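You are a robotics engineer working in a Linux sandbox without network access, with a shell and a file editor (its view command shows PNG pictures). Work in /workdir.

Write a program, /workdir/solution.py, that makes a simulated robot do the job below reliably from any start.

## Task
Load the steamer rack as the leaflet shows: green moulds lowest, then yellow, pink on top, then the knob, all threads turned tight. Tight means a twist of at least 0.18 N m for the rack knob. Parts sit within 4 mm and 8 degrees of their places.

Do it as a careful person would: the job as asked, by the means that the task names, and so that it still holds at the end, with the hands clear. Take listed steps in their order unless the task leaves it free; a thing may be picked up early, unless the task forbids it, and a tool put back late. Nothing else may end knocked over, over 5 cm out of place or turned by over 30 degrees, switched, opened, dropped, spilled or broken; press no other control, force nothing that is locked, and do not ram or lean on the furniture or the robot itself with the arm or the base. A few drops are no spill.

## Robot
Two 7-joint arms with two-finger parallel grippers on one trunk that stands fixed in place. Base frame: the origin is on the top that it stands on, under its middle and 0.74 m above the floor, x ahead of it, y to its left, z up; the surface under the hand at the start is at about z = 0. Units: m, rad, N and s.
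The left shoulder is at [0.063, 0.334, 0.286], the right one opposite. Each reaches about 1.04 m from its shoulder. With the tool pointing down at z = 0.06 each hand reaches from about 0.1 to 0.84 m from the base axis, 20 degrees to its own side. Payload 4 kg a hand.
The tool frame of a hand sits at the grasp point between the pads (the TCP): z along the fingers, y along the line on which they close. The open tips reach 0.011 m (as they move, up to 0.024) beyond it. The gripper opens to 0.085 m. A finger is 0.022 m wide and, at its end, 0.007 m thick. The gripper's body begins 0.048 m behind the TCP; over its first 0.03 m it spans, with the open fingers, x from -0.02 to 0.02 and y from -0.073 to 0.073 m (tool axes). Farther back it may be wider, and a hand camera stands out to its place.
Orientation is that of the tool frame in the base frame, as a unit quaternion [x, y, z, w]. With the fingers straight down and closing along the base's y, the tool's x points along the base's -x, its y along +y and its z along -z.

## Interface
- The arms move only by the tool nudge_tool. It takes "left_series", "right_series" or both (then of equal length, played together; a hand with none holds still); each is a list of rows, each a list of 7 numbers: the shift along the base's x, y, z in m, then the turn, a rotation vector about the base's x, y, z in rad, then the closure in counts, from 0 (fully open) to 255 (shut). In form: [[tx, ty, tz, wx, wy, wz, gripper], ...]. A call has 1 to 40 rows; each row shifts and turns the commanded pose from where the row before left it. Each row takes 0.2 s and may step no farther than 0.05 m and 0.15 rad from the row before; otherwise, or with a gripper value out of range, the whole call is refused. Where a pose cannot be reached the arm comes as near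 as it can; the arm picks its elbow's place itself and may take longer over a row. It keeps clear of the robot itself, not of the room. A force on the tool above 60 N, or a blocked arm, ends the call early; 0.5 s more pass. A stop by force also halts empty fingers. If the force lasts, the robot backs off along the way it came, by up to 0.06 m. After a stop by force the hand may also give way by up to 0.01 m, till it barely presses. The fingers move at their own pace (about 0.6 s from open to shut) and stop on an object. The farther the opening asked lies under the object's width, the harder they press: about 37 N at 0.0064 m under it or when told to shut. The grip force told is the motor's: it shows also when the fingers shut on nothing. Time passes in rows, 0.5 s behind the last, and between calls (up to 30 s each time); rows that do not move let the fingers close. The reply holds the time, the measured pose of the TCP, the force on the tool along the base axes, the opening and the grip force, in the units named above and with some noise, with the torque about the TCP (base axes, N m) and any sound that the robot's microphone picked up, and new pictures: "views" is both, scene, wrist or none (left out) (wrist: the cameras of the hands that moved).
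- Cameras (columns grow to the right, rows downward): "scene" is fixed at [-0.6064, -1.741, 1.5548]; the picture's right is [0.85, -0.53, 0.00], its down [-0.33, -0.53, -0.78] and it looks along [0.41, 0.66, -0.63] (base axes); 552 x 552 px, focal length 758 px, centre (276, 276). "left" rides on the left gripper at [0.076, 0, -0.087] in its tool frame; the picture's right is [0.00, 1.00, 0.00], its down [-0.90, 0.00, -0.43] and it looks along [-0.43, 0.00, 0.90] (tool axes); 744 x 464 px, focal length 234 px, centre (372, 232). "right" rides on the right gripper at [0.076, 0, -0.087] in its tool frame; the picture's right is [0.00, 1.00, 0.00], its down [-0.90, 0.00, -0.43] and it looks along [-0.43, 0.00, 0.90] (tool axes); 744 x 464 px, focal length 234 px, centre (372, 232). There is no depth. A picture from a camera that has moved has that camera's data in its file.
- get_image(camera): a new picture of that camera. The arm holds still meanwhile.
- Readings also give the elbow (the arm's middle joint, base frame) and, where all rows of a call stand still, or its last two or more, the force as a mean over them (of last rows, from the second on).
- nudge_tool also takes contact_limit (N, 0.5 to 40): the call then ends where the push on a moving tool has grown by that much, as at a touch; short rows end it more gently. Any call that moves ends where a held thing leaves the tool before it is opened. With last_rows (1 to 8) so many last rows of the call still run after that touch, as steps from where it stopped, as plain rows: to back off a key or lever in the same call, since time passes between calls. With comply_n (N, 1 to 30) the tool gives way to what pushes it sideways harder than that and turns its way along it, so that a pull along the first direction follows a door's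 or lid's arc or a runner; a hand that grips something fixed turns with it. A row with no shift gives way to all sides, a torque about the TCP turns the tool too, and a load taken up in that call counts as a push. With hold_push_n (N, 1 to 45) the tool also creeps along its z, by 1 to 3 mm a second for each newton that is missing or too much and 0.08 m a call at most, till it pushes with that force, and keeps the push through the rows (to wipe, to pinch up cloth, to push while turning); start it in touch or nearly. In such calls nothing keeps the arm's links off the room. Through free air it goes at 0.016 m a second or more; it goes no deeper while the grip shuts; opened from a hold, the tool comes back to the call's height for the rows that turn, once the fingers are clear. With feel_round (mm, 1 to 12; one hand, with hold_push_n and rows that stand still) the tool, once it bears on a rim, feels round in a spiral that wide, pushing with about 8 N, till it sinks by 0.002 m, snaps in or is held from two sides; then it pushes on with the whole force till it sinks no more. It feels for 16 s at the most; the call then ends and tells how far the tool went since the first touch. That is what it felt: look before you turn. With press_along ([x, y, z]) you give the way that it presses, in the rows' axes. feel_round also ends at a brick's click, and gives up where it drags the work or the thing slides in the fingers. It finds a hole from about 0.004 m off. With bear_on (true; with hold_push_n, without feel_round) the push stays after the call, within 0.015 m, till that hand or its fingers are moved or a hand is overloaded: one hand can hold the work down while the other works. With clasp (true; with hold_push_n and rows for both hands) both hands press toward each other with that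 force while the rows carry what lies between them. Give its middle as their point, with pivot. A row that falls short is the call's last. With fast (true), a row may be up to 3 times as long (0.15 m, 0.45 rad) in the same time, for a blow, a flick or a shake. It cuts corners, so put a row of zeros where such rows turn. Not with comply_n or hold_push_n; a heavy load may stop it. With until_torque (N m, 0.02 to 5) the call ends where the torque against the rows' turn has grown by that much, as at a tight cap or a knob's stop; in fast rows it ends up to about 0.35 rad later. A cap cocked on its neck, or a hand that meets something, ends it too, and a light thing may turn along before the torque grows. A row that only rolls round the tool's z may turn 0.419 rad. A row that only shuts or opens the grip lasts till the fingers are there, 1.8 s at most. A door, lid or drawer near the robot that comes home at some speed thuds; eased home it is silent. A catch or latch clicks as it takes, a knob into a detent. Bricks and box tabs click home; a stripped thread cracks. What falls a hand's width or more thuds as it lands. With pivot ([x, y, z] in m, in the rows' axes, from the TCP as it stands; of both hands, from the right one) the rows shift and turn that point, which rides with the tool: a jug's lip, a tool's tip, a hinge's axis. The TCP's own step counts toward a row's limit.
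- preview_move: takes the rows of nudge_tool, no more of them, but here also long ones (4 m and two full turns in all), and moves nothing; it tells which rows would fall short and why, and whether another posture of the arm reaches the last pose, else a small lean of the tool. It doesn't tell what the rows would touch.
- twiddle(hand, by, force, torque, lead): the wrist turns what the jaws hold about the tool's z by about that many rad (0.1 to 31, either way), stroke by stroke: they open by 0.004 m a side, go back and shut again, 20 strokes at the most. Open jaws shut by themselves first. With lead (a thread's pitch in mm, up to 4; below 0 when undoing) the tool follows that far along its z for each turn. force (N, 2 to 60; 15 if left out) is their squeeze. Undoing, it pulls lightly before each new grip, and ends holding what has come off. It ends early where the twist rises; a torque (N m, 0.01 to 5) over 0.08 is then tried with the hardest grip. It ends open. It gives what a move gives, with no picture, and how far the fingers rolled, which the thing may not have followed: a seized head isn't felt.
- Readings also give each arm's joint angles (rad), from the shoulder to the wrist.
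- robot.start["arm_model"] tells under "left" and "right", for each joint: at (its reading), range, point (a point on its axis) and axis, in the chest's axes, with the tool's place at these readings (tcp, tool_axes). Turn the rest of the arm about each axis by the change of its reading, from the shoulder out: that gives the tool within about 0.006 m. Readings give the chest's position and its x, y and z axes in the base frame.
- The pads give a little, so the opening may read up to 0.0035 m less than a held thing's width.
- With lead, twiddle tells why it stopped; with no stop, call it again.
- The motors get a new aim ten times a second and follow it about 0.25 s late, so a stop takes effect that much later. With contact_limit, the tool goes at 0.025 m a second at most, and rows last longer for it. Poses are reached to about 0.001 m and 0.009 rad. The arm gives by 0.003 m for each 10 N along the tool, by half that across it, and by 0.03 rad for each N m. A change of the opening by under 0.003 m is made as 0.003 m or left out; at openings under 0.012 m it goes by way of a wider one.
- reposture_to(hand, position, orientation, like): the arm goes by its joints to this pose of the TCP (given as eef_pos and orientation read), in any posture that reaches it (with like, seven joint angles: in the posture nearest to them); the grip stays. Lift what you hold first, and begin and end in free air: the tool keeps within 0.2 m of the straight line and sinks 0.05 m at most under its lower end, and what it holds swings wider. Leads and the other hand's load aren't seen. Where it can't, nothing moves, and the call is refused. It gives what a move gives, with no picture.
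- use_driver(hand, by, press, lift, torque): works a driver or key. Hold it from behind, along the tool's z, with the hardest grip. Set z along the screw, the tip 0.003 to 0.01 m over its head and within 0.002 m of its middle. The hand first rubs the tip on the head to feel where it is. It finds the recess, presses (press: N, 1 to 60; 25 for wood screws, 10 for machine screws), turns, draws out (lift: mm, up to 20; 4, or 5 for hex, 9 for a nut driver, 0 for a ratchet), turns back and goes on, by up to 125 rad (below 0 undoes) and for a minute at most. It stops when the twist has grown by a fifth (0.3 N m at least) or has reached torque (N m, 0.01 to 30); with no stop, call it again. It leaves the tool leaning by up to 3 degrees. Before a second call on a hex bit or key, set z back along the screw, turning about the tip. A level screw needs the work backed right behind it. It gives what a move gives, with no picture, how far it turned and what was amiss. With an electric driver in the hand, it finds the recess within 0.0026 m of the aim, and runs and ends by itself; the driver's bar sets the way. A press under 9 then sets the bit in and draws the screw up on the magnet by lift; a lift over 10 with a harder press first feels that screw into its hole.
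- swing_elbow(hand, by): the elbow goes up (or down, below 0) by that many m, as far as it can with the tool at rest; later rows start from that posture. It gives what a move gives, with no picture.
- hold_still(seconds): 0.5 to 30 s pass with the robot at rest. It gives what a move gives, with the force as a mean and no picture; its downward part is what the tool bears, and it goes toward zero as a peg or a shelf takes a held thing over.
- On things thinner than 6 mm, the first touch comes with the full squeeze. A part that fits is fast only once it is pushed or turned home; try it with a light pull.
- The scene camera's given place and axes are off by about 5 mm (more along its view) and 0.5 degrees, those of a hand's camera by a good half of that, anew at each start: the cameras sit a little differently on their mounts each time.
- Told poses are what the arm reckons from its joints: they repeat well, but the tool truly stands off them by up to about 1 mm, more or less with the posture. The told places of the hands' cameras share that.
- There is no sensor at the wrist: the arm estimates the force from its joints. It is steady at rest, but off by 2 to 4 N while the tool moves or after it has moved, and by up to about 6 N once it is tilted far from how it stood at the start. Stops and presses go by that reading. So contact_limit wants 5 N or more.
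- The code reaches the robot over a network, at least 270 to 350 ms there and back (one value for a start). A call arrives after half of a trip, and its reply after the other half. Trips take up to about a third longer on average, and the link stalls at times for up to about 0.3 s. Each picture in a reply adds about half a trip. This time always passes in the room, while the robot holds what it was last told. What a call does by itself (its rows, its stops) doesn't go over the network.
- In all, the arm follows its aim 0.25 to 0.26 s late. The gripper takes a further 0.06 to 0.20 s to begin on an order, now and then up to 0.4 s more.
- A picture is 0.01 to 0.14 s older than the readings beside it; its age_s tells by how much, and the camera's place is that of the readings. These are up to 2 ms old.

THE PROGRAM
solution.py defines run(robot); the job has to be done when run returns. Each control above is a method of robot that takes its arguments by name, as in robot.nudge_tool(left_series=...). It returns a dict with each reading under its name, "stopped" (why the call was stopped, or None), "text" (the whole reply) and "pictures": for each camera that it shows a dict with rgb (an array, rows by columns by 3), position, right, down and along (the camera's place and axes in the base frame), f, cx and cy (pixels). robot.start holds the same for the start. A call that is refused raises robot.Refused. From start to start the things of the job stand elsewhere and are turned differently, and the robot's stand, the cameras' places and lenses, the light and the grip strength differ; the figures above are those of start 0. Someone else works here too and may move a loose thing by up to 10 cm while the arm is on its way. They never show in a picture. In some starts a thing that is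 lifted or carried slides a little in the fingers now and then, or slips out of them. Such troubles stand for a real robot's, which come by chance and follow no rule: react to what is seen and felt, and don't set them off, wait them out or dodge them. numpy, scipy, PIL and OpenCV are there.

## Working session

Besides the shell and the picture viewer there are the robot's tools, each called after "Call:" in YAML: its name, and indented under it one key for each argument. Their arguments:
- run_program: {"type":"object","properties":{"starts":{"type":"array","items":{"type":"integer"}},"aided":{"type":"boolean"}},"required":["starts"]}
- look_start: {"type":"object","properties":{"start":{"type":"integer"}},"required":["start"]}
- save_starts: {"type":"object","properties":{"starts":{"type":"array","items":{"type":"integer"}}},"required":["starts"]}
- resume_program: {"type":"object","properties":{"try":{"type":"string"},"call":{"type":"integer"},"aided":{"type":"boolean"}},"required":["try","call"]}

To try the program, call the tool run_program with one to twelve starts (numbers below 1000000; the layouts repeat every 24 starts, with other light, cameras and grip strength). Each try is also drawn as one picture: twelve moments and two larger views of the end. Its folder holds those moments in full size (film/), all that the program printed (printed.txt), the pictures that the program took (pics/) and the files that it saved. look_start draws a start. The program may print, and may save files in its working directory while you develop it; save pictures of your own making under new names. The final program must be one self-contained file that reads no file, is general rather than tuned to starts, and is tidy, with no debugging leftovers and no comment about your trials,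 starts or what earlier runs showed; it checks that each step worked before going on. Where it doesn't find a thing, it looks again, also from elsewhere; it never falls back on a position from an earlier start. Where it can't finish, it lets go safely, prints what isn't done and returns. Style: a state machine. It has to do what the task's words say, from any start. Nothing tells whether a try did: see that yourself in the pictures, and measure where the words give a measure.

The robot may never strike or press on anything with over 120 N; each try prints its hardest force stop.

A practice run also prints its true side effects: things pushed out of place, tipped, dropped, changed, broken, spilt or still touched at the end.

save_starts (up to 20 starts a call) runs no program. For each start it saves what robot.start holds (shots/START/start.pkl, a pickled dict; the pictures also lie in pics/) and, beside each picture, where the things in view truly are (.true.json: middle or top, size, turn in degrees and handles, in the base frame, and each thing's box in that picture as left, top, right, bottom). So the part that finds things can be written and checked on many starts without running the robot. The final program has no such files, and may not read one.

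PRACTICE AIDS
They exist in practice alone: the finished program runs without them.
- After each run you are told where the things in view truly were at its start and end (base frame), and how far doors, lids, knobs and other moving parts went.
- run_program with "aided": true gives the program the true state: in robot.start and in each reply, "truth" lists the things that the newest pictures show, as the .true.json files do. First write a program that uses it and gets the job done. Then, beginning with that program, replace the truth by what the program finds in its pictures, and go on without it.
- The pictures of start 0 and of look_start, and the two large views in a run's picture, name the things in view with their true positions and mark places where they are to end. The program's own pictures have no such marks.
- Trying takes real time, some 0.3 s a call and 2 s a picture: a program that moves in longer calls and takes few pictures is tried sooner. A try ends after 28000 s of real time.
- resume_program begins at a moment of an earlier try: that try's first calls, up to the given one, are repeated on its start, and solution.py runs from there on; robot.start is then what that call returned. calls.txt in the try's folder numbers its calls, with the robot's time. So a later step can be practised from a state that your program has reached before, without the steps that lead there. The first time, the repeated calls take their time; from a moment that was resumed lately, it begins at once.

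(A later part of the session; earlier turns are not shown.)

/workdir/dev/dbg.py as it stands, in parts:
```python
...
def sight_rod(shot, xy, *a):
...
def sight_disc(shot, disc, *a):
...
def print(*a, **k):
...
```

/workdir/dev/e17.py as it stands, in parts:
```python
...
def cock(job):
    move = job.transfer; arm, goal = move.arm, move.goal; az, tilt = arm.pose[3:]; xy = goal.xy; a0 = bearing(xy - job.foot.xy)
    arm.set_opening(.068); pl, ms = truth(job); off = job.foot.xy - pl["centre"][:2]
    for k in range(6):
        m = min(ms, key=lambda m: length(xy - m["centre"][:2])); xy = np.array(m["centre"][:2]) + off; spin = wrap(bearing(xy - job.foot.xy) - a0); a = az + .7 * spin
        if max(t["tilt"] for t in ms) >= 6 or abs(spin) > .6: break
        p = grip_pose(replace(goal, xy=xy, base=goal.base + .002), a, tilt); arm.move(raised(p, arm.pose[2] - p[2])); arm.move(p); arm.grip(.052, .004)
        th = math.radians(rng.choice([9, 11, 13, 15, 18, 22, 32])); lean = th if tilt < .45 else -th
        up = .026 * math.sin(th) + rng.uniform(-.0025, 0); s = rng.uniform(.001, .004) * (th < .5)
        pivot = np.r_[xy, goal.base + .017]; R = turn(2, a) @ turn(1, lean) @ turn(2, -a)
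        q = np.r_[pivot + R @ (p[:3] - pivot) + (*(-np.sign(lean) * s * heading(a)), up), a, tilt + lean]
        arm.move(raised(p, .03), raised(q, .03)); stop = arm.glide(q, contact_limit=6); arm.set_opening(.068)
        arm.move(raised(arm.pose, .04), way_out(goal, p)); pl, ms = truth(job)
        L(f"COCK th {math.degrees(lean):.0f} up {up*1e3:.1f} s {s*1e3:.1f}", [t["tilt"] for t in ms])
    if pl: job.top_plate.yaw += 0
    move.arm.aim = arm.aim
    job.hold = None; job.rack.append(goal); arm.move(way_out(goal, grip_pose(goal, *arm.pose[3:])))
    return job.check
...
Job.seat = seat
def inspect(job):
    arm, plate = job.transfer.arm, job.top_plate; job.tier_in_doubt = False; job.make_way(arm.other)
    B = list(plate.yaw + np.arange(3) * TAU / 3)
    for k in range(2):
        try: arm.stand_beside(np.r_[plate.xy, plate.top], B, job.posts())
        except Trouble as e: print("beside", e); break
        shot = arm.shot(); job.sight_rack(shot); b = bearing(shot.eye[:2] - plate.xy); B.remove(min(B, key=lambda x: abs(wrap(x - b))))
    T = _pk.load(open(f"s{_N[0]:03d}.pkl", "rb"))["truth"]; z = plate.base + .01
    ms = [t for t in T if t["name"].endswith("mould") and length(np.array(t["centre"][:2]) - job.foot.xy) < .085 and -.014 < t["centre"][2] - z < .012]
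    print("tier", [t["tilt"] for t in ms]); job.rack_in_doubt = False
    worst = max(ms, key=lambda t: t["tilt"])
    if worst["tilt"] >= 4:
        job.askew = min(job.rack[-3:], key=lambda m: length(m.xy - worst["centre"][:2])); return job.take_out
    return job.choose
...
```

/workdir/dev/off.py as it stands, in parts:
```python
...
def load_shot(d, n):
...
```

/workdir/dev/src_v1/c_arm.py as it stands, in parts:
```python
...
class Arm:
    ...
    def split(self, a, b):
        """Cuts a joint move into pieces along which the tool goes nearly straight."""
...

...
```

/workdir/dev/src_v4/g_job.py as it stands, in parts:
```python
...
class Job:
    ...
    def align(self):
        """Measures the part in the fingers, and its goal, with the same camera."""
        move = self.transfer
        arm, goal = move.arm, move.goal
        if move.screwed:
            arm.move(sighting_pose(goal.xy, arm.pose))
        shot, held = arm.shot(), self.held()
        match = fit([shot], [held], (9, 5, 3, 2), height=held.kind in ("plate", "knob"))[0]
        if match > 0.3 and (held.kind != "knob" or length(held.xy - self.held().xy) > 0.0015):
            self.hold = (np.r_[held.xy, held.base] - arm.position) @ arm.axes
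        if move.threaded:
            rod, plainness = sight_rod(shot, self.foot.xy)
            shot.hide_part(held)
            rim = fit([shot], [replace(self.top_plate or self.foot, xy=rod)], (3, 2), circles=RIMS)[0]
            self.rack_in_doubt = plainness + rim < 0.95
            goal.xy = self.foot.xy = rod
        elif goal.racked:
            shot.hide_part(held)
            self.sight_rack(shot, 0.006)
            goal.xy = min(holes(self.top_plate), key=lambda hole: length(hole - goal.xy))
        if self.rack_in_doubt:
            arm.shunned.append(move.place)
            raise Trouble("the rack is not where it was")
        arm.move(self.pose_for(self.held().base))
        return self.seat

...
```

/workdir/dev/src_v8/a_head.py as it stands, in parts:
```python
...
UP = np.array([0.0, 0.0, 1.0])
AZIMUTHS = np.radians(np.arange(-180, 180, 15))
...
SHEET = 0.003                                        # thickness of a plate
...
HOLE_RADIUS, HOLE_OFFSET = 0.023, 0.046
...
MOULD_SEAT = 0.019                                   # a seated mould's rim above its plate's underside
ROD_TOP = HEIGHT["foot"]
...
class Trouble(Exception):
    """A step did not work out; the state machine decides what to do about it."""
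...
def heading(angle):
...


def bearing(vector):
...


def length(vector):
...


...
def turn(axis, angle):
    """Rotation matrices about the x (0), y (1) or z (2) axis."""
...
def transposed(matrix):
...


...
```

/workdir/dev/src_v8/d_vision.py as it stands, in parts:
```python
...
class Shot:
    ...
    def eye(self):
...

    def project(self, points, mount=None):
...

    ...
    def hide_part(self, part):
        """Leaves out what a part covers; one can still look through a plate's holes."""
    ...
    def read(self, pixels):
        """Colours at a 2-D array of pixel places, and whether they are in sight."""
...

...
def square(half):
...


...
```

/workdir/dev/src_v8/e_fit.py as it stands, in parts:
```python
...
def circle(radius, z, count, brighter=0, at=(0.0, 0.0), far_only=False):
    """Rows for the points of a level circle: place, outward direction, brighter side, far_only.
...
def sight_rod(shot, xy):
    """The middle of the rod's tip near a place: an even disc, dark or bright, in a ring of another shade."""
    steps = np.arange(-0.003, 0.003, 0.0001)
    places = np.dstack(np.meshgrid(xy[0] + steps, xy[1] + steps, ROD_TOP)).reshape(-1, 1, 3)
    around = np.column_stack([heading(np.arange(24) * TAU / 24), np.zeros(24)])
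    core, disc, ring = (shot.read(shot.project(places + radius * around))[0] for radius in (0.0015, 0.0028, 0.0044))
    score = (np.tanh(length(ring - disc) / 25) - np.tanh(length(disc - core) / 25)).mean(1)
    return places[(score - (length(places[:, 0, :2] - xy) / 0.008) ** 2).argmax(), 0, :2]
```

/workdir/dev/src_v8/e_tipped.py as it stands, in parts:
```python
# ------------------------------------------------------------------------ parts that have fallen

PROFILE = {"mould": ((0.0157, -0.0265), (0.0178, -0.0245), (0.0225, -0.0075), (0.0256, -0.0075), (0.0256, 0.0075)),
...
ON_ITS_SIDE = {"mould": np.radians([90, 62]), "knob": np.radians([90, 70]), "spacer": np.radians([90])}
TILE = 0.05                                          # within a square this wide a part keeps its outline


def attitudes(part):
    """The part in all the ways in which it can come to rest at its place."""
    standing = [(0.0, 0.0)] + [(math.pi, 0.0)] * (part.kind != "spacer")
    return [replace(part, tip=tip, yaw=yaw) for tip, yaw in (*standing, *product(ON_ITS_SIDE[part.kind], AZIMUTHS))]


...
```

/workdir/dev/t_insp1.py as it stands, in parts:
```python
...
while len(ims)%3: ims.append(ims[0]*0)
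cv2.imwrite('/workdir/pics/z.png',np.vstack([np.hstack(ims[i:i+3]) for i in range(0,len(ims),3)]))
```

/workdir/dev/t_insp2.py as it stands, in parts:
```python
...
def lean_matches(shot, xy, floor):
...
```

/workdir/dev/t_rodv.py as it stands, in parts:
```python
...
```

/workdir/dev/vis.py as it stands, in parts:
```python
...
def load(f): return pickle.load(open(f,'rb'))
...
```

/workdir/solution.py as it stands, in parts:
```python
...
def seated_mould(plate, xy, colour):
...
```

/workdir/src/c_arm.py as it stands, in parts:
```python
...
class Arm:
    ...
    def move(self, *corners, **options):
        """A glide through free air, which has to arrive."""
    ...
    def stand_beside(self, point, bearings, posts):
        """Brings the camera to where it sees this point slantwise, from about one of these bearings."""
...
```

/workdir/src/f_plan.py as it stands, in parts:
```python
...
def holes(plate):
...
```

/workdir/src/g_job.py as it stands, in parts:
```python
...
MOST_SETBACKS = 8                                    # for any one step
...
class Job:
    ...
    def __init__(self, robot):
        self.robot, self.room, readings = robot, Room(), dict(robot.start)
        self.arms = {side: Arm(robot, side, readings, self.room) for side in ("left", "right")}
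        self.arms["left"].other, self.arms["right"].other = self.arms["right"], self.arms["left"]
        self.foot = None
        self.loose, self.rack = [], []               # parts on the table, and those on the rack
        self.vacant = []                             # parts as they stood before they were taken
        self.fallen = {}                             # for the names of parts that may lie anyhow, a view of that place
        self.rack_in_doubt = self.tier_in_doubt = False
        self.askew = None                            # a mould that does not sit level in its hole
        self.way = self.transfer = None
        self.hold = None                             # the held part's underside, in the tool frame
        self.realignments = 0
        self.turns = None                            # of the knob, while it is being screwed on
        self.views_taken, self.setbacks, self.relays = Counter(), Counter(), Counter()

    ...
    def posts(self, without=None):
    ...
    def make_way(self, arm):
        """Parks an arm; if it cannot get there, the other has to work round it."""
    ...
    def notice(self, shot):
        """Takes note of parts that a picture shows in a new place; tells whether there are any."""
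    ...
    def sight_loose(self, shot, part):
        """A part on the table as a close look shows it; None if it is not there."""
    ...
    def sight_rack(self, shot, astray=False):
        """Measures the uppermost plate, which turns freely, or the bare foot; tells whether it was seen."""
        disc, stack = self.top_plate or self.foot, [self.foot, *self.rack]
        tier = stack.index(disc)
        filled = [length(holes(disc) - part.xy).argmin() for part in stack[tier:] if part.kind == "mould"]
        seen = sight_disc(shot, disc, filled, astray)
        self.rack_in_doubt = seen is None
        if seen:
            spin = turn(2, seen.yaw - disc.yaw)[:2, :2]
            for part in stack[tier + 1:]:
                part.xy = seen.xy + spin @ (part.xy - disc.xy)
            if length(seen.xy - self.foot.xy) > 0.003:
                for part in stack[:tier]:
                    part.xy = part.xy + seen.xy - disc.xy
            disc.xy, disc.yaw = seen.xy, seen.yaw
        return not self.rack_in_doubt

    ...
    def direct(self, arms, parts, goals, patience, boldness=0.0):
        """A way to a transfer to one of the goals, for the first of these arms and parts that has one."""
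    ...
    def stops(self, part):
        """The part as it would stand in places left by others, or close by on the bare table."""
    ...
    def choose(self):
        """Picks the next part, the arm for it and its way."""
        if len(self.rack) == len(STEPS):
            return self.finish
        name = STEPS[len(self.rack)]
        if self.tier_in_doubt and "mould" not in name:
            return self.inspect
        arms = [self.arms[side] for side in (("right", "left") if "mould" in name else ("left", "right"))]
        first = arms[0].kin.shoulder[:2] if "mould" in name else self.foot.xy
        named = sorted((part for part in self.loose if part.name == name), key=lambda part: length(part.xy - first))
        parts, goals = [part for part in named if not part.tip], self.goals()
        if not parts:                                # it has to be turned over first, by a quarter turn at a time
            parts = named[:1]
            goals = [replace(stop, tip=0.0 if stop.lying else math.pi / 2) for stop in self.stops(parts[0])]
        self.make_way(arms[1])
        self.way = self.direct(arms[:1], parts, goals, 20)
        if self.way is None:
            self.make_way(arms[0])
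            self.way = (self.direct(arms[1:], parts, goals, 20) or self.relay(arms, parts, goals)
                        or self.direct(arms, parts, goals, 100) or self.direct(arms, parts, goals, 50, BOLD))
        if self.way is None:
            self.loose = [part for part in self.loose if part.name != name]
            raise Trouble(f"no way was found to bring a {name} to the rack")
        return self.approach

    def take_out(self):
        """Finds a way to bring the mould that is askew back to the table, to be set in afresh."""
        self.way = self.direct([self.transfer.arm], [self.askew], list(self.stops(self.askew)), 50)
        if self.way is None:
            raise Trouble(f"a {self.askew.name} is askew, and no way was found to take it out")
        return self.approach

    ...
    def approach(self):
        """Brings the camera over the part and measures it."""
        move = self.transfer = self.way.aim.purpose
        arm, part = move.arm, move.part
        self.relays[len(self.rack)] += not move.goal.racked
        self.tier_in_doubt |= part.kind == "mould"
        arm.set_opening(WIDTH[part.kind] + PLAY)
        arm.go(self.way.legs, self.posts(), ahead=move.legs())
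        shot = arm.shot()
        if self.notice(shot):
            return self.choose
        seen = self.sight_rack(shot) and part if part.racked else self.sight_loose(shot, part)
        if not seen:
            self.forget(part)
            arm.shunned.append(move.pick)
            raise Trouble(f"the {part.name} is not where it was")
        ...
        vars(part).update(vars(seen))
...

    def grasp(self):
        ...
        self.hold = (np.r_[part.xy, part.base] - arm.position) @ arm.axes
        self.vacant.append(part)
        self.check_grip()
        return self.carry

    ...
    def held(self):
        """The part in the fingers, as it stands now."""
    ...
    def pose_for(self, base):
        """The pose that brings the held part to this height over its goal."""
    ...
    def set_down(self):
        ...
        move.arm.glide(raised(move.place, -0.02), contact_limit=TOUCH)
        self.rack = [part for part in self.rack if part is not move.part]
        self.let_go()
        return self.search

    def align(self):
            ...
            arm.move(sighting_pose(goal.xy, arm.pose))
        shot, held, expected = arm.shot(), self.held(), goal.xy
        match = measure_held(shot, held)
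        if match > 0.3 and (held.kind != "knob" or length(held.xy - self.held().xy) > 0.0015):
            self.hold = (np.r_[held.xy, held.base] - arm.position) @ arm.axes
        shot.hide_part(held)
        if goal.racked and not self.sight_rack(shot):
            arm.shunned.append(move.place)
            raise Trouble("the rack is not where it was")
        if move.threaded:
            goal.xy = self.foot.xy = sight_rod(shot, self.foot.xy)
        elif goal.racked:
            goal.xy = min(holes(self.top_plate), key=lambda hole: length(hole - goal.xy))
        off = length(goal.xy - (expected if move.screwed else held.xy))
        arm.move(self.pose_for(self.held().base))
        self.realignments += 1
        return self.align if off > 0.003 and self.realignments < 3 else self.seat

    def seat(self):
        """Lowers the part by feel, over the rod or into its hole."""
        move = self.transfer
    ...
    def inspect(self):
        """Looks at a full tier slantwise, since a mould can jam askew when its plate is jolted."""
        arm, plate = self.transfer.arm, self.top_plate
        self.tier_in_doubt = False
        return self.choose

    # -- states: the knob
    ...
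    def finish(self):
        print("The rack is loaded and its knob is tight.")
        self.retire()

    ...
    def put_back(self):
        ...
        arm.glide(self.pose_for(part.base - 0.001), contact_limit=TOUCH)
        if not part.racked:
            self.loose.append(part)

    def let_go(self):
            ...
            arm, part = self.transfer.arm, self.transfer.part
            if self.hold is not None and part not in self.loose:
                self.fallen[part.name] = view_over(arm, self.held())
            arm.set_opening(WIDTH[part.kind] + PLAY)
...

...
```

```bash
cd /workdir; export OMP_NUM_THREADS=1; awk '/shot s060/,/shot s073/' runs/041_start212/log.txt | grep -vE "^  #[0-9]+ t.*stop None $" | grep -v "fit spacer" | cut -c1-250 | head -90; python3 dev/t_rodv.py 041s212/64 68 72 2>&1 | tail -3
```

```text
  #364 shot s060 left
    truth near rack: [('yelmo', [0.246, 0.052, 0.082], -109.0, 0), ('yelmo', [0.23, -0.027, 0.082], -102.0, 0), ('racsp', [0.262, 0.007, 0.067], 24.0, 0), ('stepl', [0.261, 0.007, 0.09], -101.0, 0)]
== grasp (rack 9)
== carry (rack 9)
== align (rack 9)
  #371 shot s061 left
    truth near rack: [('yelmo', [0.246, 0.052, 0.082], -109.0, 0), ('yelmo', [0.23, -0.027, 0.082], -102.0, 0), ('racsp', [0.262, 0.007, 0.067], 24.0, 0), ('stepl', [0.261, 0.007, 0.09], -101.0, 0)]
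  fit plate n1 -> [0.2632 0.0067] base 0.0800 yaw -14.6 d [ 1.3 -1.   0. ] match [0.87]
  fit plate n1 -> [0.2631 0.0067] base 0.0800 yaw -11.0 d [-0.2  0.1  0. ] match [0.81]
  disc plate (array([ 1.1, -0.9]), 0.1)
  rod [0.2642 0.0059] [1.5 0.7]
== seat (rack 9)
== release (rack 9)
== check (rack 10)
  #377 shot s062 left
    truth near rack: [('yelmo', [0.246, 0.052, 0.082], -109.0, 0), ('yelmo', [0.23, -0.027, 0.082], -102.0, 0), ('racsp', [0.262, 0.007, 0.067], 24.0, 0), ('stepl', [0.261, 0.007, 0.09], -101.0, 0)]
  fit plate n1 -> [0.263  0.0069] base 0.0800 yaw -5.8 d [-0.1  0.2  0. ] match [0.88]
  fit plate n1 -> [0.2628 0.0069] base 0.0800 yaw -10.8 d [-0.2 -0.   0. ] match [0.72]
  disc plate (array([-0.3,  0.2]), 0.2)
== choose (rack 10)
  plan left plate [0.2604 0.3666] -> [0.2642 0.0059] az -60->-191 tilt 38 cost 2.35 legs 3 cpu 3.3
== approach (rack 10)
  #380 shot s063 left
    truth near rack: [('yelmo', [0.246, 0.052, 0.082], -109.0, 0), ('yelmo', [0.23, -0.027, 0.082], -102.0, 0), ('racsp', [0.262, 0.007, 0.067], 24.0, 0), ('stepl', [0.261, 0.007, 0.09], -101.0, 0)]
  fit plate n1 -> [0.2603 0.3663] base 0.0042 yaw 0.8 d [0.2 0.3 0.2] match [0.94]
  fit plate n1 -> [0.2602 0.3663] base 0.0042 yaw 0.0 d [-0.1  0.   0. ] match [0.83]
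  fit plate n4 -> [0.2603 0.3664] base 0.0043 yaw -0.0 d [0.1 0.1 0. ] match [0.82]
  fit plate n1 -> [0.2602 0.3663] base 0.0040 yaw 0.0 d [-0.1 -0.1  0. ] match [0.86]
== grasp (rack 10)
== carry (rack 10)
== align (rack 10)
  #389 shot s064 left
    truth near rack: [('yelmo', [0.246, 0.052, 0.082], -109.0, 0), ('yelmo', [0.23, -0.027, 0.082], -102.0, 0), ('racsp', [0.262, 0.007, 0.067], 24.0, 0), ('stepl', [0.261, 0.007, 0.09], -101.0, 0)]
  fit plate n1 -> [0.2685 0.0044] base 0.1867 yaw -131.5 d [ 2.7 -0.6  0.2] match [0.96]
  fit plate n1 -> [0.2685 0.0044] base 0.1869 yaw -131.1 d [ 0.  -0.   0.2] match [0.82]
  fit plate n1 -> [0.2629 0.0072] base 0.0800 yaw -14.4 d [0.1 0.3 0. ] match [0.62]
  fit plate n1 -> [0.262  0.0075] base 0.0800 yaw -11.2 d [-0.8  0.3  0. ] match [0.46]
  disc plate (array([-0.8,  0.6]), -0.5)
  rod [0.2658 0.0037] [ 1.6 -2.2]
== seat (rack 10)
  #392 t846.9 l 3 {'contact_limit': 8} pos [0.2545 0.0064 0.1915] F [-2.3, -0.6, -1.1] M [0.24, -0.42, 0.15] open 0.023 grip 32.5 q [-0.97 -0.37 -2.26  2.25  0.74  0.5  -1.81] stop stopped in row 2 (left hand): the force on the tool changed by as muc
!!  seat Trouble("the plate did not go down to its place: stopped in row 2 (left hand): the force on the tool changed by as much as was asked; the commanded pose now lies on the row's line, as far along as the tool got")
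PRINT seat: the plate did not go down to its place: stopped in row 2 (left hand): the force on the tool changed by as much as was asked; the commanded pose now lies on the row's line, as far along as the tool got
== recover (rack 10)
== put_back (rack 10)
== search (rack 10)
  #398 shot s065 left
    truth near rack: [('yelmo', [0.246, 0.052, 0.082], -109.0, 0), ('yelmo', [0.23, -0.027, 0.082], -102.0, 0), ('racsp', [0.262, 0.007, 0.067], 24.0, 0), ('stepl', [0.261, 0.007, 0.09], -101.0, 0)]
  fit plate n1 -> [0.1171 0.2115] base 0.0800 yaw -11.2 d [0. 0. 0.] match [0.]
  fit plate n1 -> [0.1171 0.2115] base 0.0800 yaw -29.4 d [0. 0. 0.] match [0.]
  disc plate None
  #402 shot s066 left
    truth near rack: [('yelmo', [0.246, 0.052, 0.082], -109.0, 0), ('yelmo', [0.23, -0.027, 0.082], -102.0, 0), ('racsp', [0.262, 0.007, 0.067], 24.0, 0), ('stepl', [0.261, 0.007, 0.09], -101.0, 0)]
  fit plate n1 -> [0.264  0.0074] base 0.0800 yaw 3.1 d [ 0.  -0.3  0. ] match [0.79]
  fit plate n1 -> [0.2639 0.0074] base 0.0800 yaw -10.8 d [-0.1  0.1  0. ] match [0.76]
  disc plate (array([ 1.8, -0. ]), 0.4)
== choose (rack 10)
  plan left plate [0.2617 0.3641] -> [0.2676 0.0037] az -60->-71 tilt 38 cost 3.58 legs 8 cpu 3.7
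== approach (rack 10)
  #406 shot s067 left
    truth near rack: [('yelmo', [0.246, 0.052, 0.082], -109.0, 0), ('yelmo', [0.23, -0.027, 0.082], -102.0, 0), ('racsp', [0.262, 0.007, 0.067], 24.0, 0), ('stepl', [0.261, 0.007, 0.09], -101.0, 0)]
  fit plate n1 -> [0.2616 0.3644] base 0.0046 yaw -0.1 d [ 0.5 -0.1  0.6] match [0.92]
  fit plate n1 -> [0.2616 0.3644] base 0.0046 yaw -4.8 d [-0.  -0.  -0.1] match [0.82]
  fit plate n4 -> [0.2615 0.3645] base 0.0051 yaw -4.5 d [-0.1  0.1  0.6] match [0.43]
  fit plate n1 -> [0.2616 0.3644] base 0.0040 yaw -4.7 d [ 0.  -0.1  0. ] match [0.84]
== grasp (rack 10)
== carry (rack 10)
== align (rack 10)
  #415 shot s068 left
    truth near rack: [('yelmo', [0.246, 0.052, 0.082], -109.0, 0), ('yelmo', [0.23, -0.027, 0.082], -102.0, 0), ('racsp', [0.262, 0.007, 0.067], 24.0, 0), ('stepl', [0.261, 0.007, 0.09], -101.0, 0)]
  fit plate n1 -> [0.2687 0.0045] base 0.1870 yaw -17.0 d [0.3 0.4 0.5] match [0.93]
  fit plate n1 -> [0.2687 0.0041] base 0.1875 yaw -15.8 d [-0.  -0.4  0.5] match [0.77]
  fit plate n1 -> [0.2637 0.007 ] base 0.0800 yaw -15.4 d [-0.2 -0.5  0. ] match [0.58]
  fit plate n1 -> [0.2637 0.0068] base 0.0800 yaw -11.6 d [-0.  -0.2  0. ] match [0.62]
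  disc plate (array([-0.2, -0.6]), -0.7)
  rod [0.2692 0.0013] [ 1.8 -1.8]
== seat (rack 10)
  #418 t928.0 l 3 {'contact_limit': 8} pos [ 0.2704 -0.0068  0.1924] F [2.2, 0.2, 1.7] M [-0.08, 0.03, 0.32] open 0.0226 grip 32.6 q [-1.78 -0.88 -2.49  1.22 -0.19  1.79 -2.64] stop stopped in row 2 (left hand): the force on the tool changed by as mu
!!  seat Trouble("the plate did not go down to its place: stopped in row 2 (left hand): the force on the tool changed by as much as was asked; the commanded pose now lies on the row's line, as far along as the tool got")
PRINT seat: the plate did not go down to its place: stopped in row 2 (left hand): the force on the tool changed by as much as was asked; the commanded pose now lies on the row's line, as far along as the tool got
== recover (rack 10)
== put_back (rack 10)
== search (rack 10)
  #425 shot s069 left
    truth near rack: [('yelmo', [0.246, 0.052, 0.082], -109.0, 0), ('yelmo', [0.23, -0.027, 0.082], -102.0, 0), ('racsp', [0.262, 0.007, 0.067], 24.0, 0), ('stepl', [0.261, 0.007, 0.09], -101.0, 0)]
  fit plate n1 -> [0.1156 0.213 ] base 0.0800 yaw -11.6 d [0. 0. 0.] match [0.]
  fit plate n1 -> [0.1156 0.213 ] base 0.0800 yaw 62.0 d [0. 0. 0.] match [0.]
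  disc plate None
  #431 shot s070 left
    truth near rack: [('yelmo', [0.246, 0.052, 0.082], -109.0, 0), ('yelmo', [0.23, -0.027, 0.082], -102.0, 0), ('racsp', [0.262, 0.007, 0.067], 24.0, 0), ('stepl', [0.261, 0.007, 0.09], -101.0, 0)]
```

```bash
cd /workdir; export OMP_NUM_THREADS=1; cp -r src dev/src_v9; cat > dev/t_rod2.py <<'EOF'
exec(open('/workdir/dev/off.py').read())
import re
num=r'[-+]?\d*\.?\d+(?:e[-+]?\d+)?'
rows=[]
for d in sorted(sum((glob.glob(f'/workdir/runs/{r}_start*') for r in sys.argv[1:]),[])):
    L=open(d+'/log.txt').read().split('\n')
    for i,l in enumerate(L):
        if l.startswith('== align'): rack=int(re.findall(r'\d+',l)[0]); start=i
        if l.startswith('  rod '):
            rod=np.array([float(x) for x in re.findall(num,l)[:2]])
            fits=[x for x in L[start:i] if x.startswith('  fit')]
            def xy(x): return np.array([float(v) for v in re.findall(num,x.split('->')[1])[:2]])
            disc=xy(fits[-1]); held=xy(fits[0])
            n=int([x for x in L[start:i] if 'shot' in x][0].split()[2][1:])
            try: shot,v=load_shot(d,n)
            except FileNotFoundError: continue
            r=sight_rod(shot,disc)
            rows.append((d[-12:],n,rack,length(r-rod)*1e3,length(r-disc)*1e3,length(held-disc)*1e3))
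print(len(rows),np.percentile([r[3] for r in rows],[50,90,95,100]))
for r in sorted(rows,key=lambda r:-r[3])[:22]: print(r[:3],np.array(r[3:]).round(1))
EOF
python3 dev/t_rod2.py 037 039 040 041
```

```text
249 [ 0.1    0.242  2.831 11.516]
('041_start212', 91, 10) [11.5  3.  10.1]
('041_start212', 77, 10) [10.9  2.  11.3]
('041_start212', 83, 10) [10.8  1.9  9.6]
('041_start212', 87, 10) [10.   0.9 11.2]
('041_start212', 72, 10) [ 9.   0.4 11.9]
('041_start212', 64, 10) [8.  2.9 7.2]
('041_start212', 82, 10) [ 8.   1.5 12.4]
('041_start212', 78, 10) [8.  1.3 8.7]
('041_start212', 68, 10) [6.9 1.  5.5]
('041_start223', 30, 4) [4.1 3.2 2.5]
('041_start213', 74, 10) [3.6 0.9 5.7]
('039_start204', 29, 5) [2.8 0.8 2.7]
('041_start213', 71, 9) [2.8 0.4 3.1]
('/037_start89', 39, 9) [2.8 0.9 3.4]
('/037_start70', 20, 4) [2.6 0.9 1.6]
('039_start203', 27, 4) [2.5 0.5 4.1]
('039_start204', 25, 5) [2.2 0.4 0.5]
('041_start219', 36, 4) [1.8 0.9 1.8]
('/037_start95', 20, 4) [1.6 1.  2.4]
('041_start223', 56, 9) [1.3 0.7 0.8]
('039_start205', 35, 9) [1.1 0.3 0.8]
('041_start213', 32, 4) [0.9 0.6 3. ]
```

```bash
cd /workdir; export OMP_NUM_THREADS=1; cat > dev/t_rod3.py <<'EOF'
exec(open('/workdir/dev/off.py').read())
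import re
num=r'[-+]?\d*\.?\d+(?:e[-+]?\d+)?'
ims=[]
for a in sys.argv[1:]:
    run,rest=a.split('s'); st,n=rest.split('/'); n=int(n); d=f'/workdir/runs/{run}_start{st}'
    L=open(d+'/log.txt').read().split('\n'); i0=[i for i,l in enumerate(L) if f'shot s{n:03d}' in l][0]
    i=next(i for i in range(i0,len(L)) if L[i].startswith('  rod '))
    rod=np.array([float(x) for x in re.findall(num,L[i])[:2]]); fits=[x for x in L[i0:i] if x.startswith('  fit')]
    disc=np.array([float(v) for v in re.findall(num,fits[-1].split('->')[1])[:2]])
    shot,v=load_shot(d,n); r=sight_rod(shot,disc)
    p=shot.project(np.r_[disc,ROD_TOP]); im=np.asarray(v['picture']['rgb'])[...,::-1]; Z=6
    c=cv2.getRectSubPix(im,(51,51),(float(p[0]),float(p[1]))); c=cv2.resize(c,None,fx=Z,fy=Z,interpolation=cv2.INTER_CUBIC)
    for xy,col in ((rod,(0,0,255)),(r,(0,255,0)),(disc,(255,0,0))):
        q=(shot.project(np.r_[xy,ROD_TOP])-p+25.5)*Z; cv2.circle(c,(int(q[0]),int(q[1])),3,col,-1)
    cv2.putText(c,a,(3,14),0,.5,(255,255,0)); ims.append(c)
while len(ims)%5: ims.append(ims[0]*0)
cv2.imwrite('/workdir/pics/z.png',np.vstack([np.hstack(ims[i:i+5]) for i in range(0,len(ims),5)]))
EOF
rm -f pics/z.png; python3 dev/t_rod3.py 041s223/30 041s213/71 037s89/39 037s70/20 039s203/27 039s204/25 039s204/29 041s219/35 041s219/36 037s95/20 041s223/56 039s205/35 041s213/32 041s213/74 041s212/64
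```

```text
(no output)
```

View /workdir/pics/z.png

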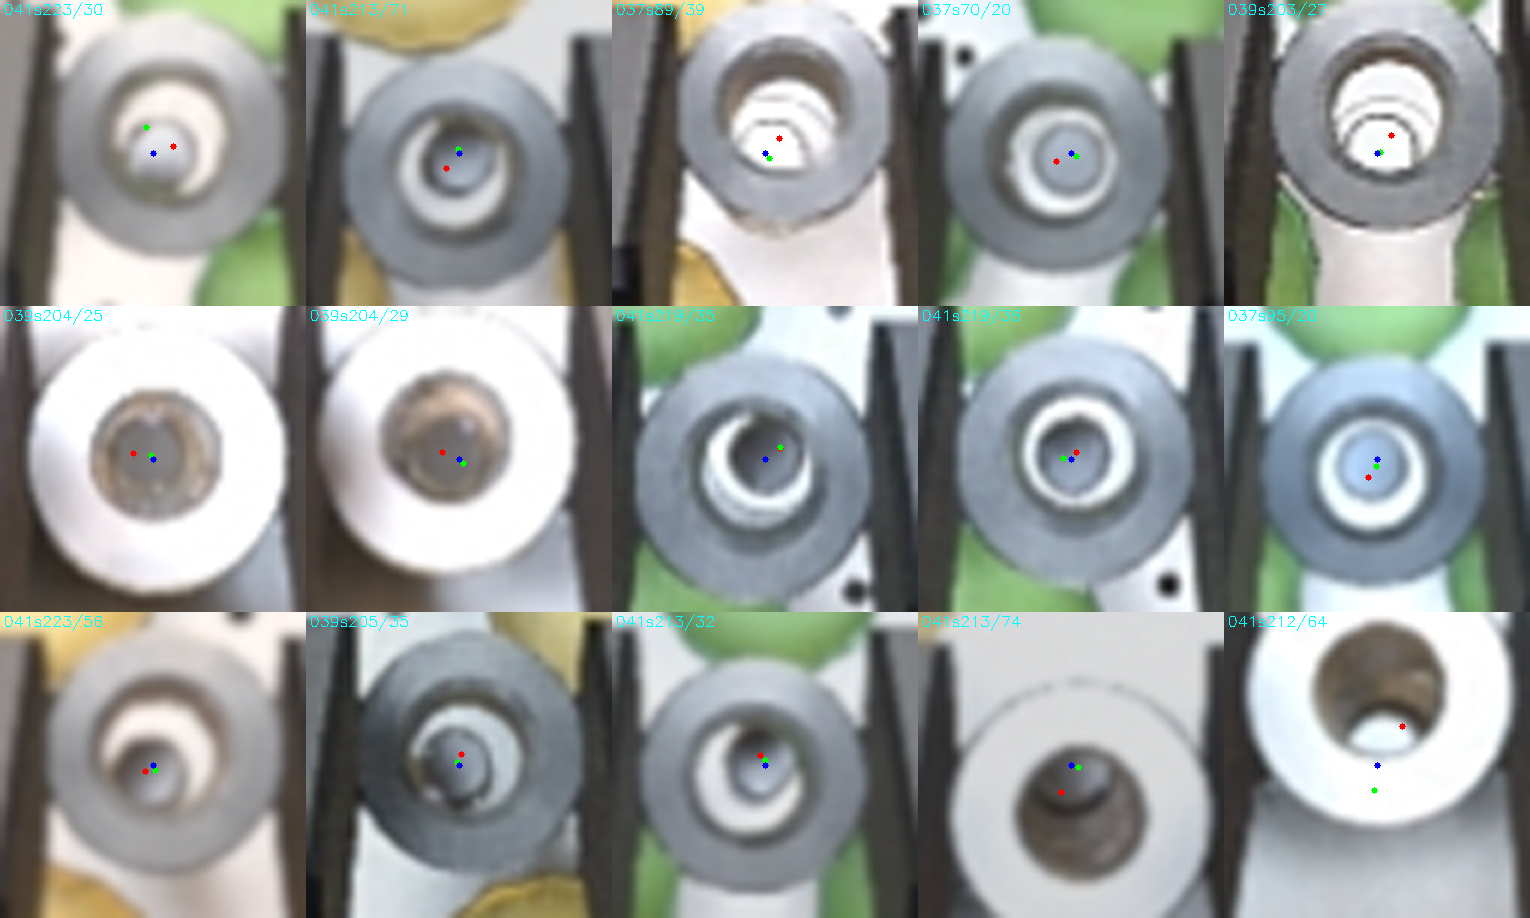

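```bash
cd /workdir; export OMP_NUM_THREADS=1; python3 - <<'EOF'
import re
p='src/e_fit.py'; s=open(p).read()
s=s.replace('''    """The middle of the rod's tip near a place: an even disc, dark or bright, in a ring of another shade."""
    steps = np.arange(-0.003, 0.003, 0.0001)''','''    """The middle of the rod's tip, close to the rack's: an even disc, dark or bright, in a ring of another shade."""
    steps = np.arange(-0.0018, 0.0018, 0.0001)''').replace("/ 0.008) ** 2).argmax(), 0, :2]","/ 0.004) ** 2).argmax(), 0, :2]")
open(p,'w').write(s)
EOF
sed -i 's/key=lambda r:-r\[3\])\[:22\]/key=lambda r:-r[4]*(r[5]<2.5 or r[2]==14))[:15]/' dev/t_rod2.py; python3 dev/t_rod2.py 037 039 040 041 | tee /tmp/r.txt
A=$(tail -15 /tmp/r.txt | sed -E "s/\('\/?0?([0-9]{2})_start([0-9]+)', ([0-9]+).*/0\1s\2\/\3/"); rm -f pics/z.png; python3 dev/t_rod3.py $A
```

```text
249 [ 0.1    1.077  2.748 10.489]
('041_start216', 8, 0) [0.2 1.7 1.8]
('039_start205', 23, 5) [0.1 1.5 1.1]
('039_start210', 20, 4) [0.1 1.4 2.2]
('/037_start74', 9, 0) [0.1 1.3 0.6]
('041_start221', 64, 10) [0.  1.3 0.9]
('/037_start73', 36, 9) [0.1 1.3 0.8]
('/037_start73', 39, 10) [0.4 1.2 0.5]
('/037_start73', 21, 4) [0.  1.2 1.8]
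('/037_start70', 40, 10) [0.1 1.2 2.2]
('039_start205', 8, 0) [0.3 1.1 1.3]
('039_start204', 44, 10) [0.1 1.1 1.1]
('039_start208', 23, 5) [0.1 1.1 2.3]
('039_start207', 24, 5) [0.1 1.1 1.6]
('041_start220', 32, 5) [0.1 1.1 0.7]
('041_start223', 34, 5) [0.2 1.1 1.9]
```

View /workdir/pics/z.png

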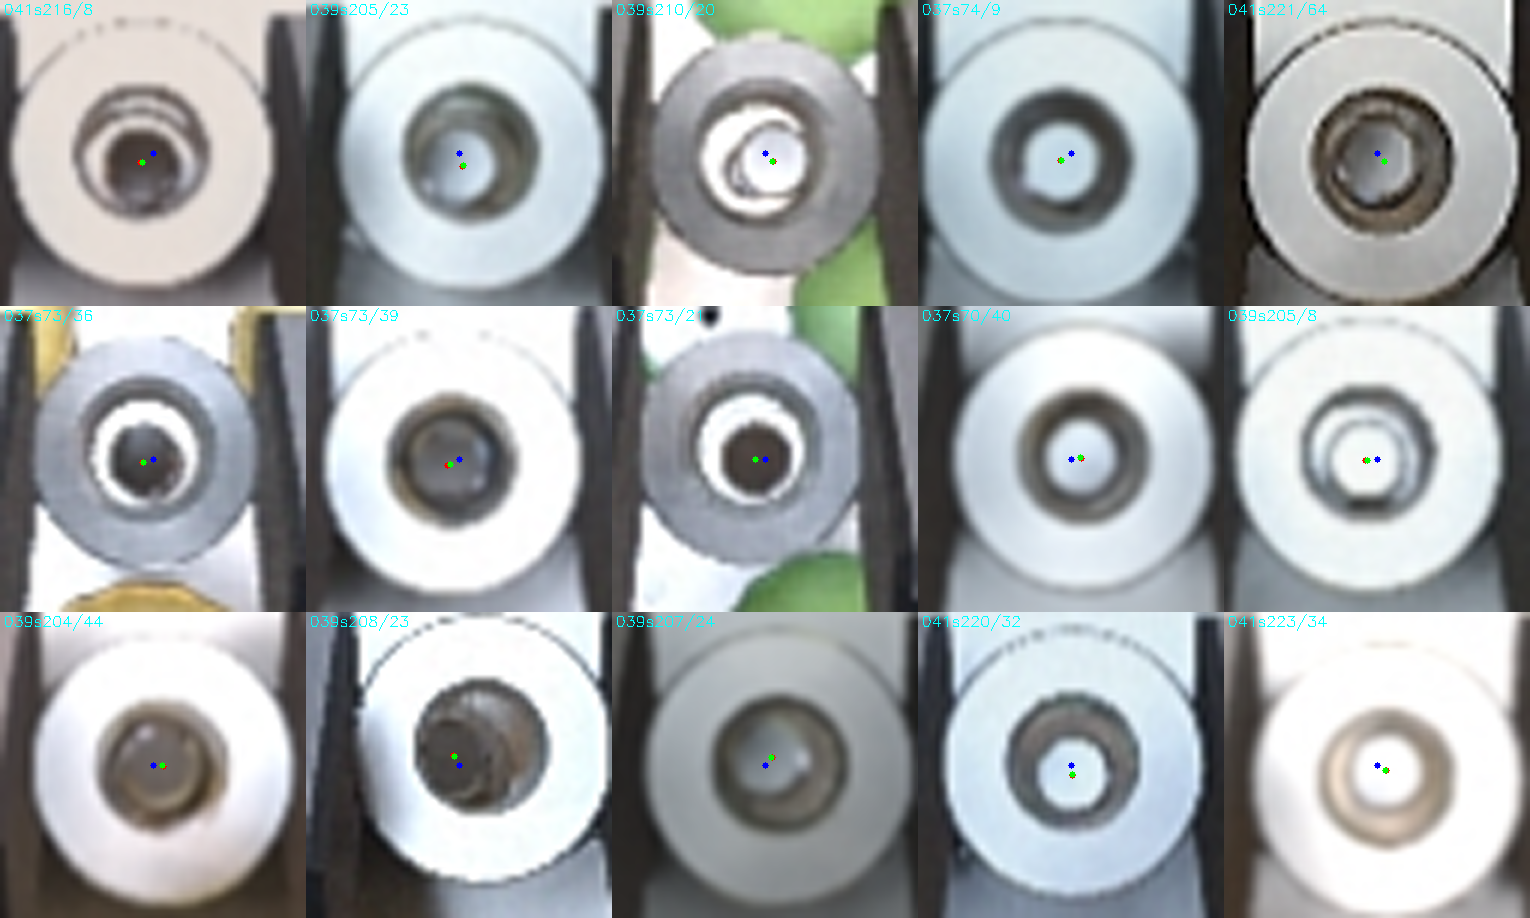

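```bash
cd /workdir; export OMP_NUM_THREADS=1; python3 - <<'EOF'
def sub(p, pairs):
    s=open(p).read()
    for a,b in pairs:
        assert s.count(a)==1,(p,a,s.count(a)); s=s.replace(a,b)
    open(p,'w').write(s)
sub('src/e_tipped.py',[('''parts that have fallen
''','''parts that have tipped
'''),('''TILE = 0.05 ''','''LEANS = np.array([(0, 0), *product(np.radians([7, 10, 14, 19, 25, 32]), AZIMUTHS)])     # of a mould: how far, which way
TILE = 0.05 '''),
('''def attitudes(part):''','''def lean_matches(shot, mould):
    """How well a racked mould's bright rim shows over its darker wall, for each way in which it may lean."""
    above = MOULD_SEAT - SHEET
    rims = circle(0.025, above, 36)[:, :3] @ transposed(turn(2, LEANS[:, 1]) @ turn(1, LEANS[:, 0]))
    rims[..., 2] += mould.top - above + HOLE_RADIUS * np.sin(LEANS[:, :1])      # its low side rests on the plate
    middles = np.insert(mould.xy + 0.0005 * square(3).reshape(-1, 1, 2), 2, 0, axis=-1)
    points = (rims[:, None] + middles).reshape(-1, 36, 3)
    (rim, seen), (wall, _) = (shot.read(shot.project(points - drop * UP)) for drop in (0, 0.002))
    return (np.tanh((rim - wall).mean(-1) / 40) * seen).mean(1).reshape(len(LEANS), -1).max(1)


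def attitudes(part):''')])
sub('src/g_job.py',[
('''        self.askew = None                            # a mould that does not sit level in its hole
''','''        self.askew = []                              # moulds that were seen not to sit level in their holes
'''),
('''            if length(seen.xy - self.foot.xy) > 0.003:
                for part in stack[:tier]:
                    part.xy = part.xy + seen.xy - disc.xy
''','''            shift = seen.xy - self.foot.xy
            for part in stack[:tier]:
                part.xy = part.xy + shift
'''),
('''        if self.tier_in_doubt and "mould" not in name:
''','''        if self.tier_in_doubt and name in ("spacer", "knob") and self.setbacks[len(self.rack)] < MOST_SETBACKS / 2:
'''),
('''        self.way = self.direct([self.transfer.arm], [self.askew], list(self.stops(self.askew)), 50)
        if self.way is None:
            raise Trouble(f"a {self.askew.name} is askew, and no way was found to take it out")
''','''        mould = self.askew[-1]
        self.way = self.direct([self.transfer.arm], [mould], list(self.stops(mould)), 50)
        if self.way is None:
            raise Trouble(f"no way was found to take the {mould.name} out again")
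'''),
('''        shot = arm.shot()
        if self.notice(shot):
            return self.choose
        seen = self.sight_rack(shot) and part if part.racked else self.sight_loose(shot, part)
''','''        if part.racked:                              # it has just been measured with its plate
            return self.grasp
        shot = arm.shot()
        if self.notice(shot):
            return self.choose
        seen = self.sight_loose(shot, part)
'''),
('''        self.vacant.append(part)
''','''        self.rack = [other for other in self.rack if other is not part]
        self.vacant.append(part)
'''),
('''        self.rack = [part for part in self.rack if part is not move.part]
''',''),
('''        shot, held, expected = arm.shot(), self.held(), goal.xy
''','''        shot, held = arm.shot(), self.held()
'''),
('''        shot.hide_part(held)
        if goal.racked and not''','''        shot.hide_part(held)
        aimed_at = goal.xy if move.screwed else held.xy
        if goal.racked and not'''),
('''        if move.threaded:
            goal.xy = self.foot.xy = sight_rod(shot, self.foot.xy)
        elif goal.racked:
            goal.xy = min(holes(self.top_plate), key=lambda hole: length(hole - goal.xy))
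        off = length(goal.xy - (expected if move.screwed else held.xy))
        arm.move(self.pose_for(self.held().base))
        self.realignments += 1
        return self.align if off > 0.003 and self.realignments < 3 else self.seat
''','''        if goal.racked:
            goal.xy = min([self.foot.xy] if move.threaded else holes(self.top_plate), key=lambda xy: length(xy - goal.xy))
        lined_up = length(goal.xy - aimed_at) < 0.0025
        if lined_up and move.threaded:               # only then does the whole tip of the rod show down a bore
            goal.xy = sight_rod(shot, goal.xy)
        arm.move(self.pose_for(self.held().base))
        self.realignments += 1
        return self.seat if lined_up or self.realignments == 3 else self.align
'''),
('''        """Looks at a full tier slantwise, since a mould can jam askew when its plate is jolted."""
        arm, plate = self.transfer.arm, self.top_plate
        self.tier_in_doubt = False
        return self.choose
''','''        """Looks at a full tier slantwise, if in doubt from two sides: a mould can jam askew in its hole."""
        arm, plate, moulds = self.transfer.arm, self.top_plate, self.rack[-3:]
        self.make_way(arm.other)
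        sides, matches = [bearing(mould.xy - plate.xy) for mould in moulds], []
        for least in (-0.04, 0.08):
            arm.stand_beside(np.r_[plate.xy, plate.top], sides, self.posts())
            shot = arm.shot()
            if not self.sight_rack(shot):
                raise Trouble("the rack is not where it was")
            matches.append([lean_matches(shot, mould) for mould in moulds])
            level, *leaning = np.mean(matches, 0).T
            doubts = np.max(leaning, 0, initial=0.25) - level
            if doubts.max() < least:
                self.tier_in_doubt, self.askew = False, [mould for mould in self.askew if mould not in moulds]
                return self.choose
            sides.remove(max(sides, key=lambda side: heading(side) @ (shot.eye[:2] - plate.xy)))
        self.askew.append(moulds[doubts.argmax()])
        print(f"inspect: a {self.askew[-1].name} is askew")
        return self.take_out
'''),
('''        print("The rack is loaded and its knob is tight.")
''','''        askew = {mould.name for mould in self.askew if mould in self.rack}
        print(f"Not done: still askew is a {', a '.join(askew)}" if askew else "The rack is loaded and its knob is tight.")
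'''),
('''        if not part.racked:
            self.loose.append(part)
''','''        (self.rack if part.racked else self.loose).append(part)
'''),
('''part not in self.loose:
''','''part not in self.loose + self.rack:
'''),
])
EOF
sed -n '/def give_up/,$p' src/g_job.py; cat dev/sim.py | head -120; cat dev/par.sh
```

```text
    def give_up(self):
        """Lowers what is held till it rests on something, lets go, and gets the hands clear."""
        print("Not done:", ", ".join(STEPS[len(self.rack):]))
        try:
            if self.holding() and self.turns is None:
                arm = self.transfer.arm
                arm.glide(raised(arm.pose, -self.held().base), contact_limit=TOUCH)
            self.let_go()
        except Trouble as trouble:
            print(f"letting go: {trouble}")
        self.retire()


def run(robot):
    Job(robot).run()
"""kinematic dry run of the job's planning and motion; no vision"""
exec(open('/workdir/dev/layouts.py').read())
VIEWS=int(os.environ.get('VIEWS',0))
class Sim:
    class Refused(Exception): pass
    def __init__(s,n):
        s.start=pickle.load(open(f'/workdir/shots/{n if os.path.exists(f"/workdir/shots/{n}") else n%24}/start.pkl','rb')); s.t=0; s.sw=0; s.rng=np.random.default_rng(n); s.worst=9; s.trace=[]
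        s.kin={k:Kinematics(s.start['arm_model'][k],np.array(s.start['chest position'])) for k in('left','right')}
        s.q={k:np.array(s.start[k+'_joint angles']) for k in s.kin}
        s.aim={k:(np.array(s.start[k+'_eef_pos']),Rotation.from_quat(s.start[k+'_orientation']).as_matrix()) for k in s.kin}; s.op={k:.085 for k in s.kin}
    def reply(s,k):
        return {k+'_joint angles':s.q[k].tolist(),k+'_eef_pos':s.aim[k][0].tolist(),k+'_orientation':Rotation.from_matrix(s.aim[k][1]).as_quat().tolist(),k+'_opening':s.op[k],k+'_finger_force':30,'stopped':None}
    def nudge_tool(s,left_series=None,right_series=None,**o):
        k='left' if left_series else 'right'
        for r in left_series or right_series:
            assert length(np.array(r[:3]))<=.05 and length(np.array(r[3:6]))<=.15, r
            s.aim[k]=s.aim[k][0]+r[:3],Rotation.from_rotvec(r[3:6]).as_matrix()@s.aim[k][1]
            for _ in range(2): s.q[k]=s.kin[k].step(s.q[k],*s.aim[k])[0]
            s.op[k]=.085*(1-r[6]/255); s.t+=.2; s.trace.append((k,s.q[k]))
        s.t+=.9; return s.reply(k)
    def swing_elbow(s,hand,by):
        kin=s.kin[hand]; q=s.q[hand]; z0=kin.elbow_height(q); by+=s.rng.normal(0,.003)-.003*np.sign(by); s.sw+=1; s.t+=2
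        for _ in range(200):
            J,rise,_,_=kin.jacobian(q); f=np.linalg.svd(J)[0][:,-1]; rate=f@rise
            if abs(rate)<.027*(by>0) or abs(kin.elbow_height(q)-z0)>abs(by): break
            q=kin.step(q+.03*f*np.sign(rate*by),*s.aim[hand])[0]
        s.q[hand]=q; return s.reply(hand)
def dry(n,seed=0,verbose=False):
    sim=Sim(n); job=Job(sim); parts=layout(n%24); line=[]; t0=time.process_time(); rng=np.random.default_rng(seed)
    for name,c in (Counter(STEPS)-Counter(p.name for p in parts)).items():
        for _ in range(c): parts.append(Part('mould',np.array([.05+.07*len(parts)%3,-.5]),0,0,name.split()[0])); line.append('(added)')
    if seed:
        rng=np.random.default_rng([seed,n]); room=Room(); room.fit_round(parts)
        for p in [parts[k] for k in rng.choice(len(parts),int(os.environ.get('MOVED',3)),replace=False)]:
            for _ in range(50):
                xy=p.xy+rng.uniform(.04,.1)*heading(rng.uniform(0,TAU))
                if all(length(xy-o.xy)>RADIUS[p.kind]+RADIUS[o.kind]+.012 for o in parts if o is not p) and min(length(xy-(.063,y)) for y in(.334,-.334,0))>RADIUS[p.kind]+.08 and room.gap(np.array([[*xy,.02,RADIUS[p.kind]]]))[0]>.025: p.xy=xy; line.append(f'[{p.kind[0]}]'); break
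    try:
        job.room.fit_round([p for _,p in detect(Shot(job.arms['left'],sim.start['pictures']['left']),.5) if p.kind=='plate'])
        for v in SURVEY_VIEWS*VIEWS:
            arm=job.arms[v[0]]; t1=sim.t
            try: job.make_way(arm.other); arm.stand_over(np.array(v[1]),math.radians(v[2]),job.posts())
            except Trouble as e: line.append(f'VIEW{SURVEY_VIEWS.index(v)}:{str(e)[4:28]}'); continue
            d=abs(math.degrees(wrap(arm.pose[3]-math.radians(v[2])))); line.append(f'{sim.t-t1:.0f}'+(f'v{d:.0f}' if d>20 else ''))
            job.room.fit_round([p for p in parts if length(p.xy-v[1][:2])<.3])
        job.foot=[p for p in parts if p.kind=='foot'][0]; job.loose=[p for p in parts if p.kind!='foot']; job.room.fit_round(parts); line.append(f'survey{sim.t:.0f}s')
        while len(job.rack)<int(os.environ.get('UPTO',15)):
            t1=time.process_time()
            try:
                st=job.choose(); m=job.transfer=job.way.aim.purpose; job.relays[len(job.rack)]+=not m.goal.racked
                if st!=job.approach: raise Trouble('no way')
                pass; arm=m.arm; t1=time.process_time()-t1
                arm.set_opening(WIDTH[m.part.kind]+PLAY); arm.go(job.way.legs,job.posts(m.part),ahead=m.legs())
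            except Trouble as e:
                if 'no room' not in str(e) or line.count('re')>3: raise
                line.append('re'); continue
            job.loose.remove(m.part); job.vacant.append(m.part)
            arm.move(m.taking()); arm.go(legs_of(m.carry),job.posts(),ahead=[m.placing()]); arm.move(m.placing())
            if len(line)>40: raise Trouble('loop')
            (job.rack if m.goal.racked else job.loose).append(m.goal)
            line.append(f"{m.part.kind[0]}{arm.side[0].upper()}{'' if m.goal.racked else '~'}{job.way.cost:.1f}"+(f'({t1:.0f}s)' if t1>10 else ''))
        job.finish=None
        for arm in job.arms.values(): arm.park(job.posts())
    except Trouble as e:
        line.append(f'FAIL {STEPS[len(job.rack)%15]} {e} '+' '.join(f'{a.side[0]}{a.q.round(1)}' for a in job.arms.values()))
    print(n,f'cpu{time.process_time()-t0:.0f} t{sim.t:.0f} sw{sim.sw}',' '.join(line),flush=True); return job
if __name__=='__main__':
    for a in sys.argv[1:]: dry(*map(int,a.split(':')))
#!/bin/bash
# par.sh out args... : dry runs on two cores
export OMP_NUM_THREADS=1; out=$1; shift; printf '%s\n' "$@" | xargs -P2 -n1 timeout ${TMO:-280} python3 /workdir/dev/sim.py > $out 2>&1; sort -n $out
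```

```bash
cd /workdir; export OMP_NUM_THREADS=1; python3 - <<'EOF'
s=open('dev/e17.py').read()
s=s[:s.index('def inspect(job):')].replace('[9, 11, 13, 15, 18, 22, 32]','[9, 11, 13, 15, 18]')
open('dev/e18.py','w').write(s)
s=open('dev/dbg.py').read()
if 'lean_matches' not in s:
    s+='''
_lm = lean_matches
def lean_matches(shot, mould):
    r = _lm(shot, mould); L(f"  LEAN {mould.xy} level {r[0]:.2f} best {r[1:].max():.2f} at {math.degrees(LEANS[r.argmax(), 0]):.0f}"); return r
'''
    open('dev/dbg.py','w').write(s)
EOF
cat > dev/t_insp3.py <<'EOF'
exec(open('/workdir/dev/off.py').read())
S=pickle.load(open('/workdir/dev/inspset.pkl','rb')); seen=set(); up=[]; co=[]
for k in range(0,len(S),2):
    d,n,pl,ms=S[k]; key=(d,pl[0]['centre'][2],tuple(m['tilt'] for m in ms))
    if key in seen: continue
    seen.add(key); M=[]; D=[]
    for d,n,pl,ms in S[k:k+2]:
        shot,v=load_shot(d,n); plate=[p for p in v['rack'] if p.kind=='plate'][-1]; p=sight_disc(shot,plate,[0,1,2],False)
        M.append([lean_matches(shot,seated_mould(p,min(holes(p),key=lambda h:length(h-m['centre'][:2])),'')) for m in ms])
        level,*leaning=np.mean(M,0).T; D.append(np.max(leaning,0,initial=.25)-level)
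    for j,m in enumerate(ms): (co if m['tilt'] else up).append((D[0][j],D[1][j]))
print(np.percentile(up,[0,50,90,100],axis=0).T,np.percentile(co,[0,10,50],axis=0).T)
EOF
python3 dev/t_insp3.py; cat src/*.py dev/dbg.py dev/e18.py > solution.py; python3 -c "import ast;ast.parse(open('solution.py').read())"
```

```text
[[-0.447 -0.18  -0.074  0.039]
 [-0.434 -0.212 -0.131 -0.068]] [[0.064 0.226 0.387]
 [0.214 0.241 0.341]]
```

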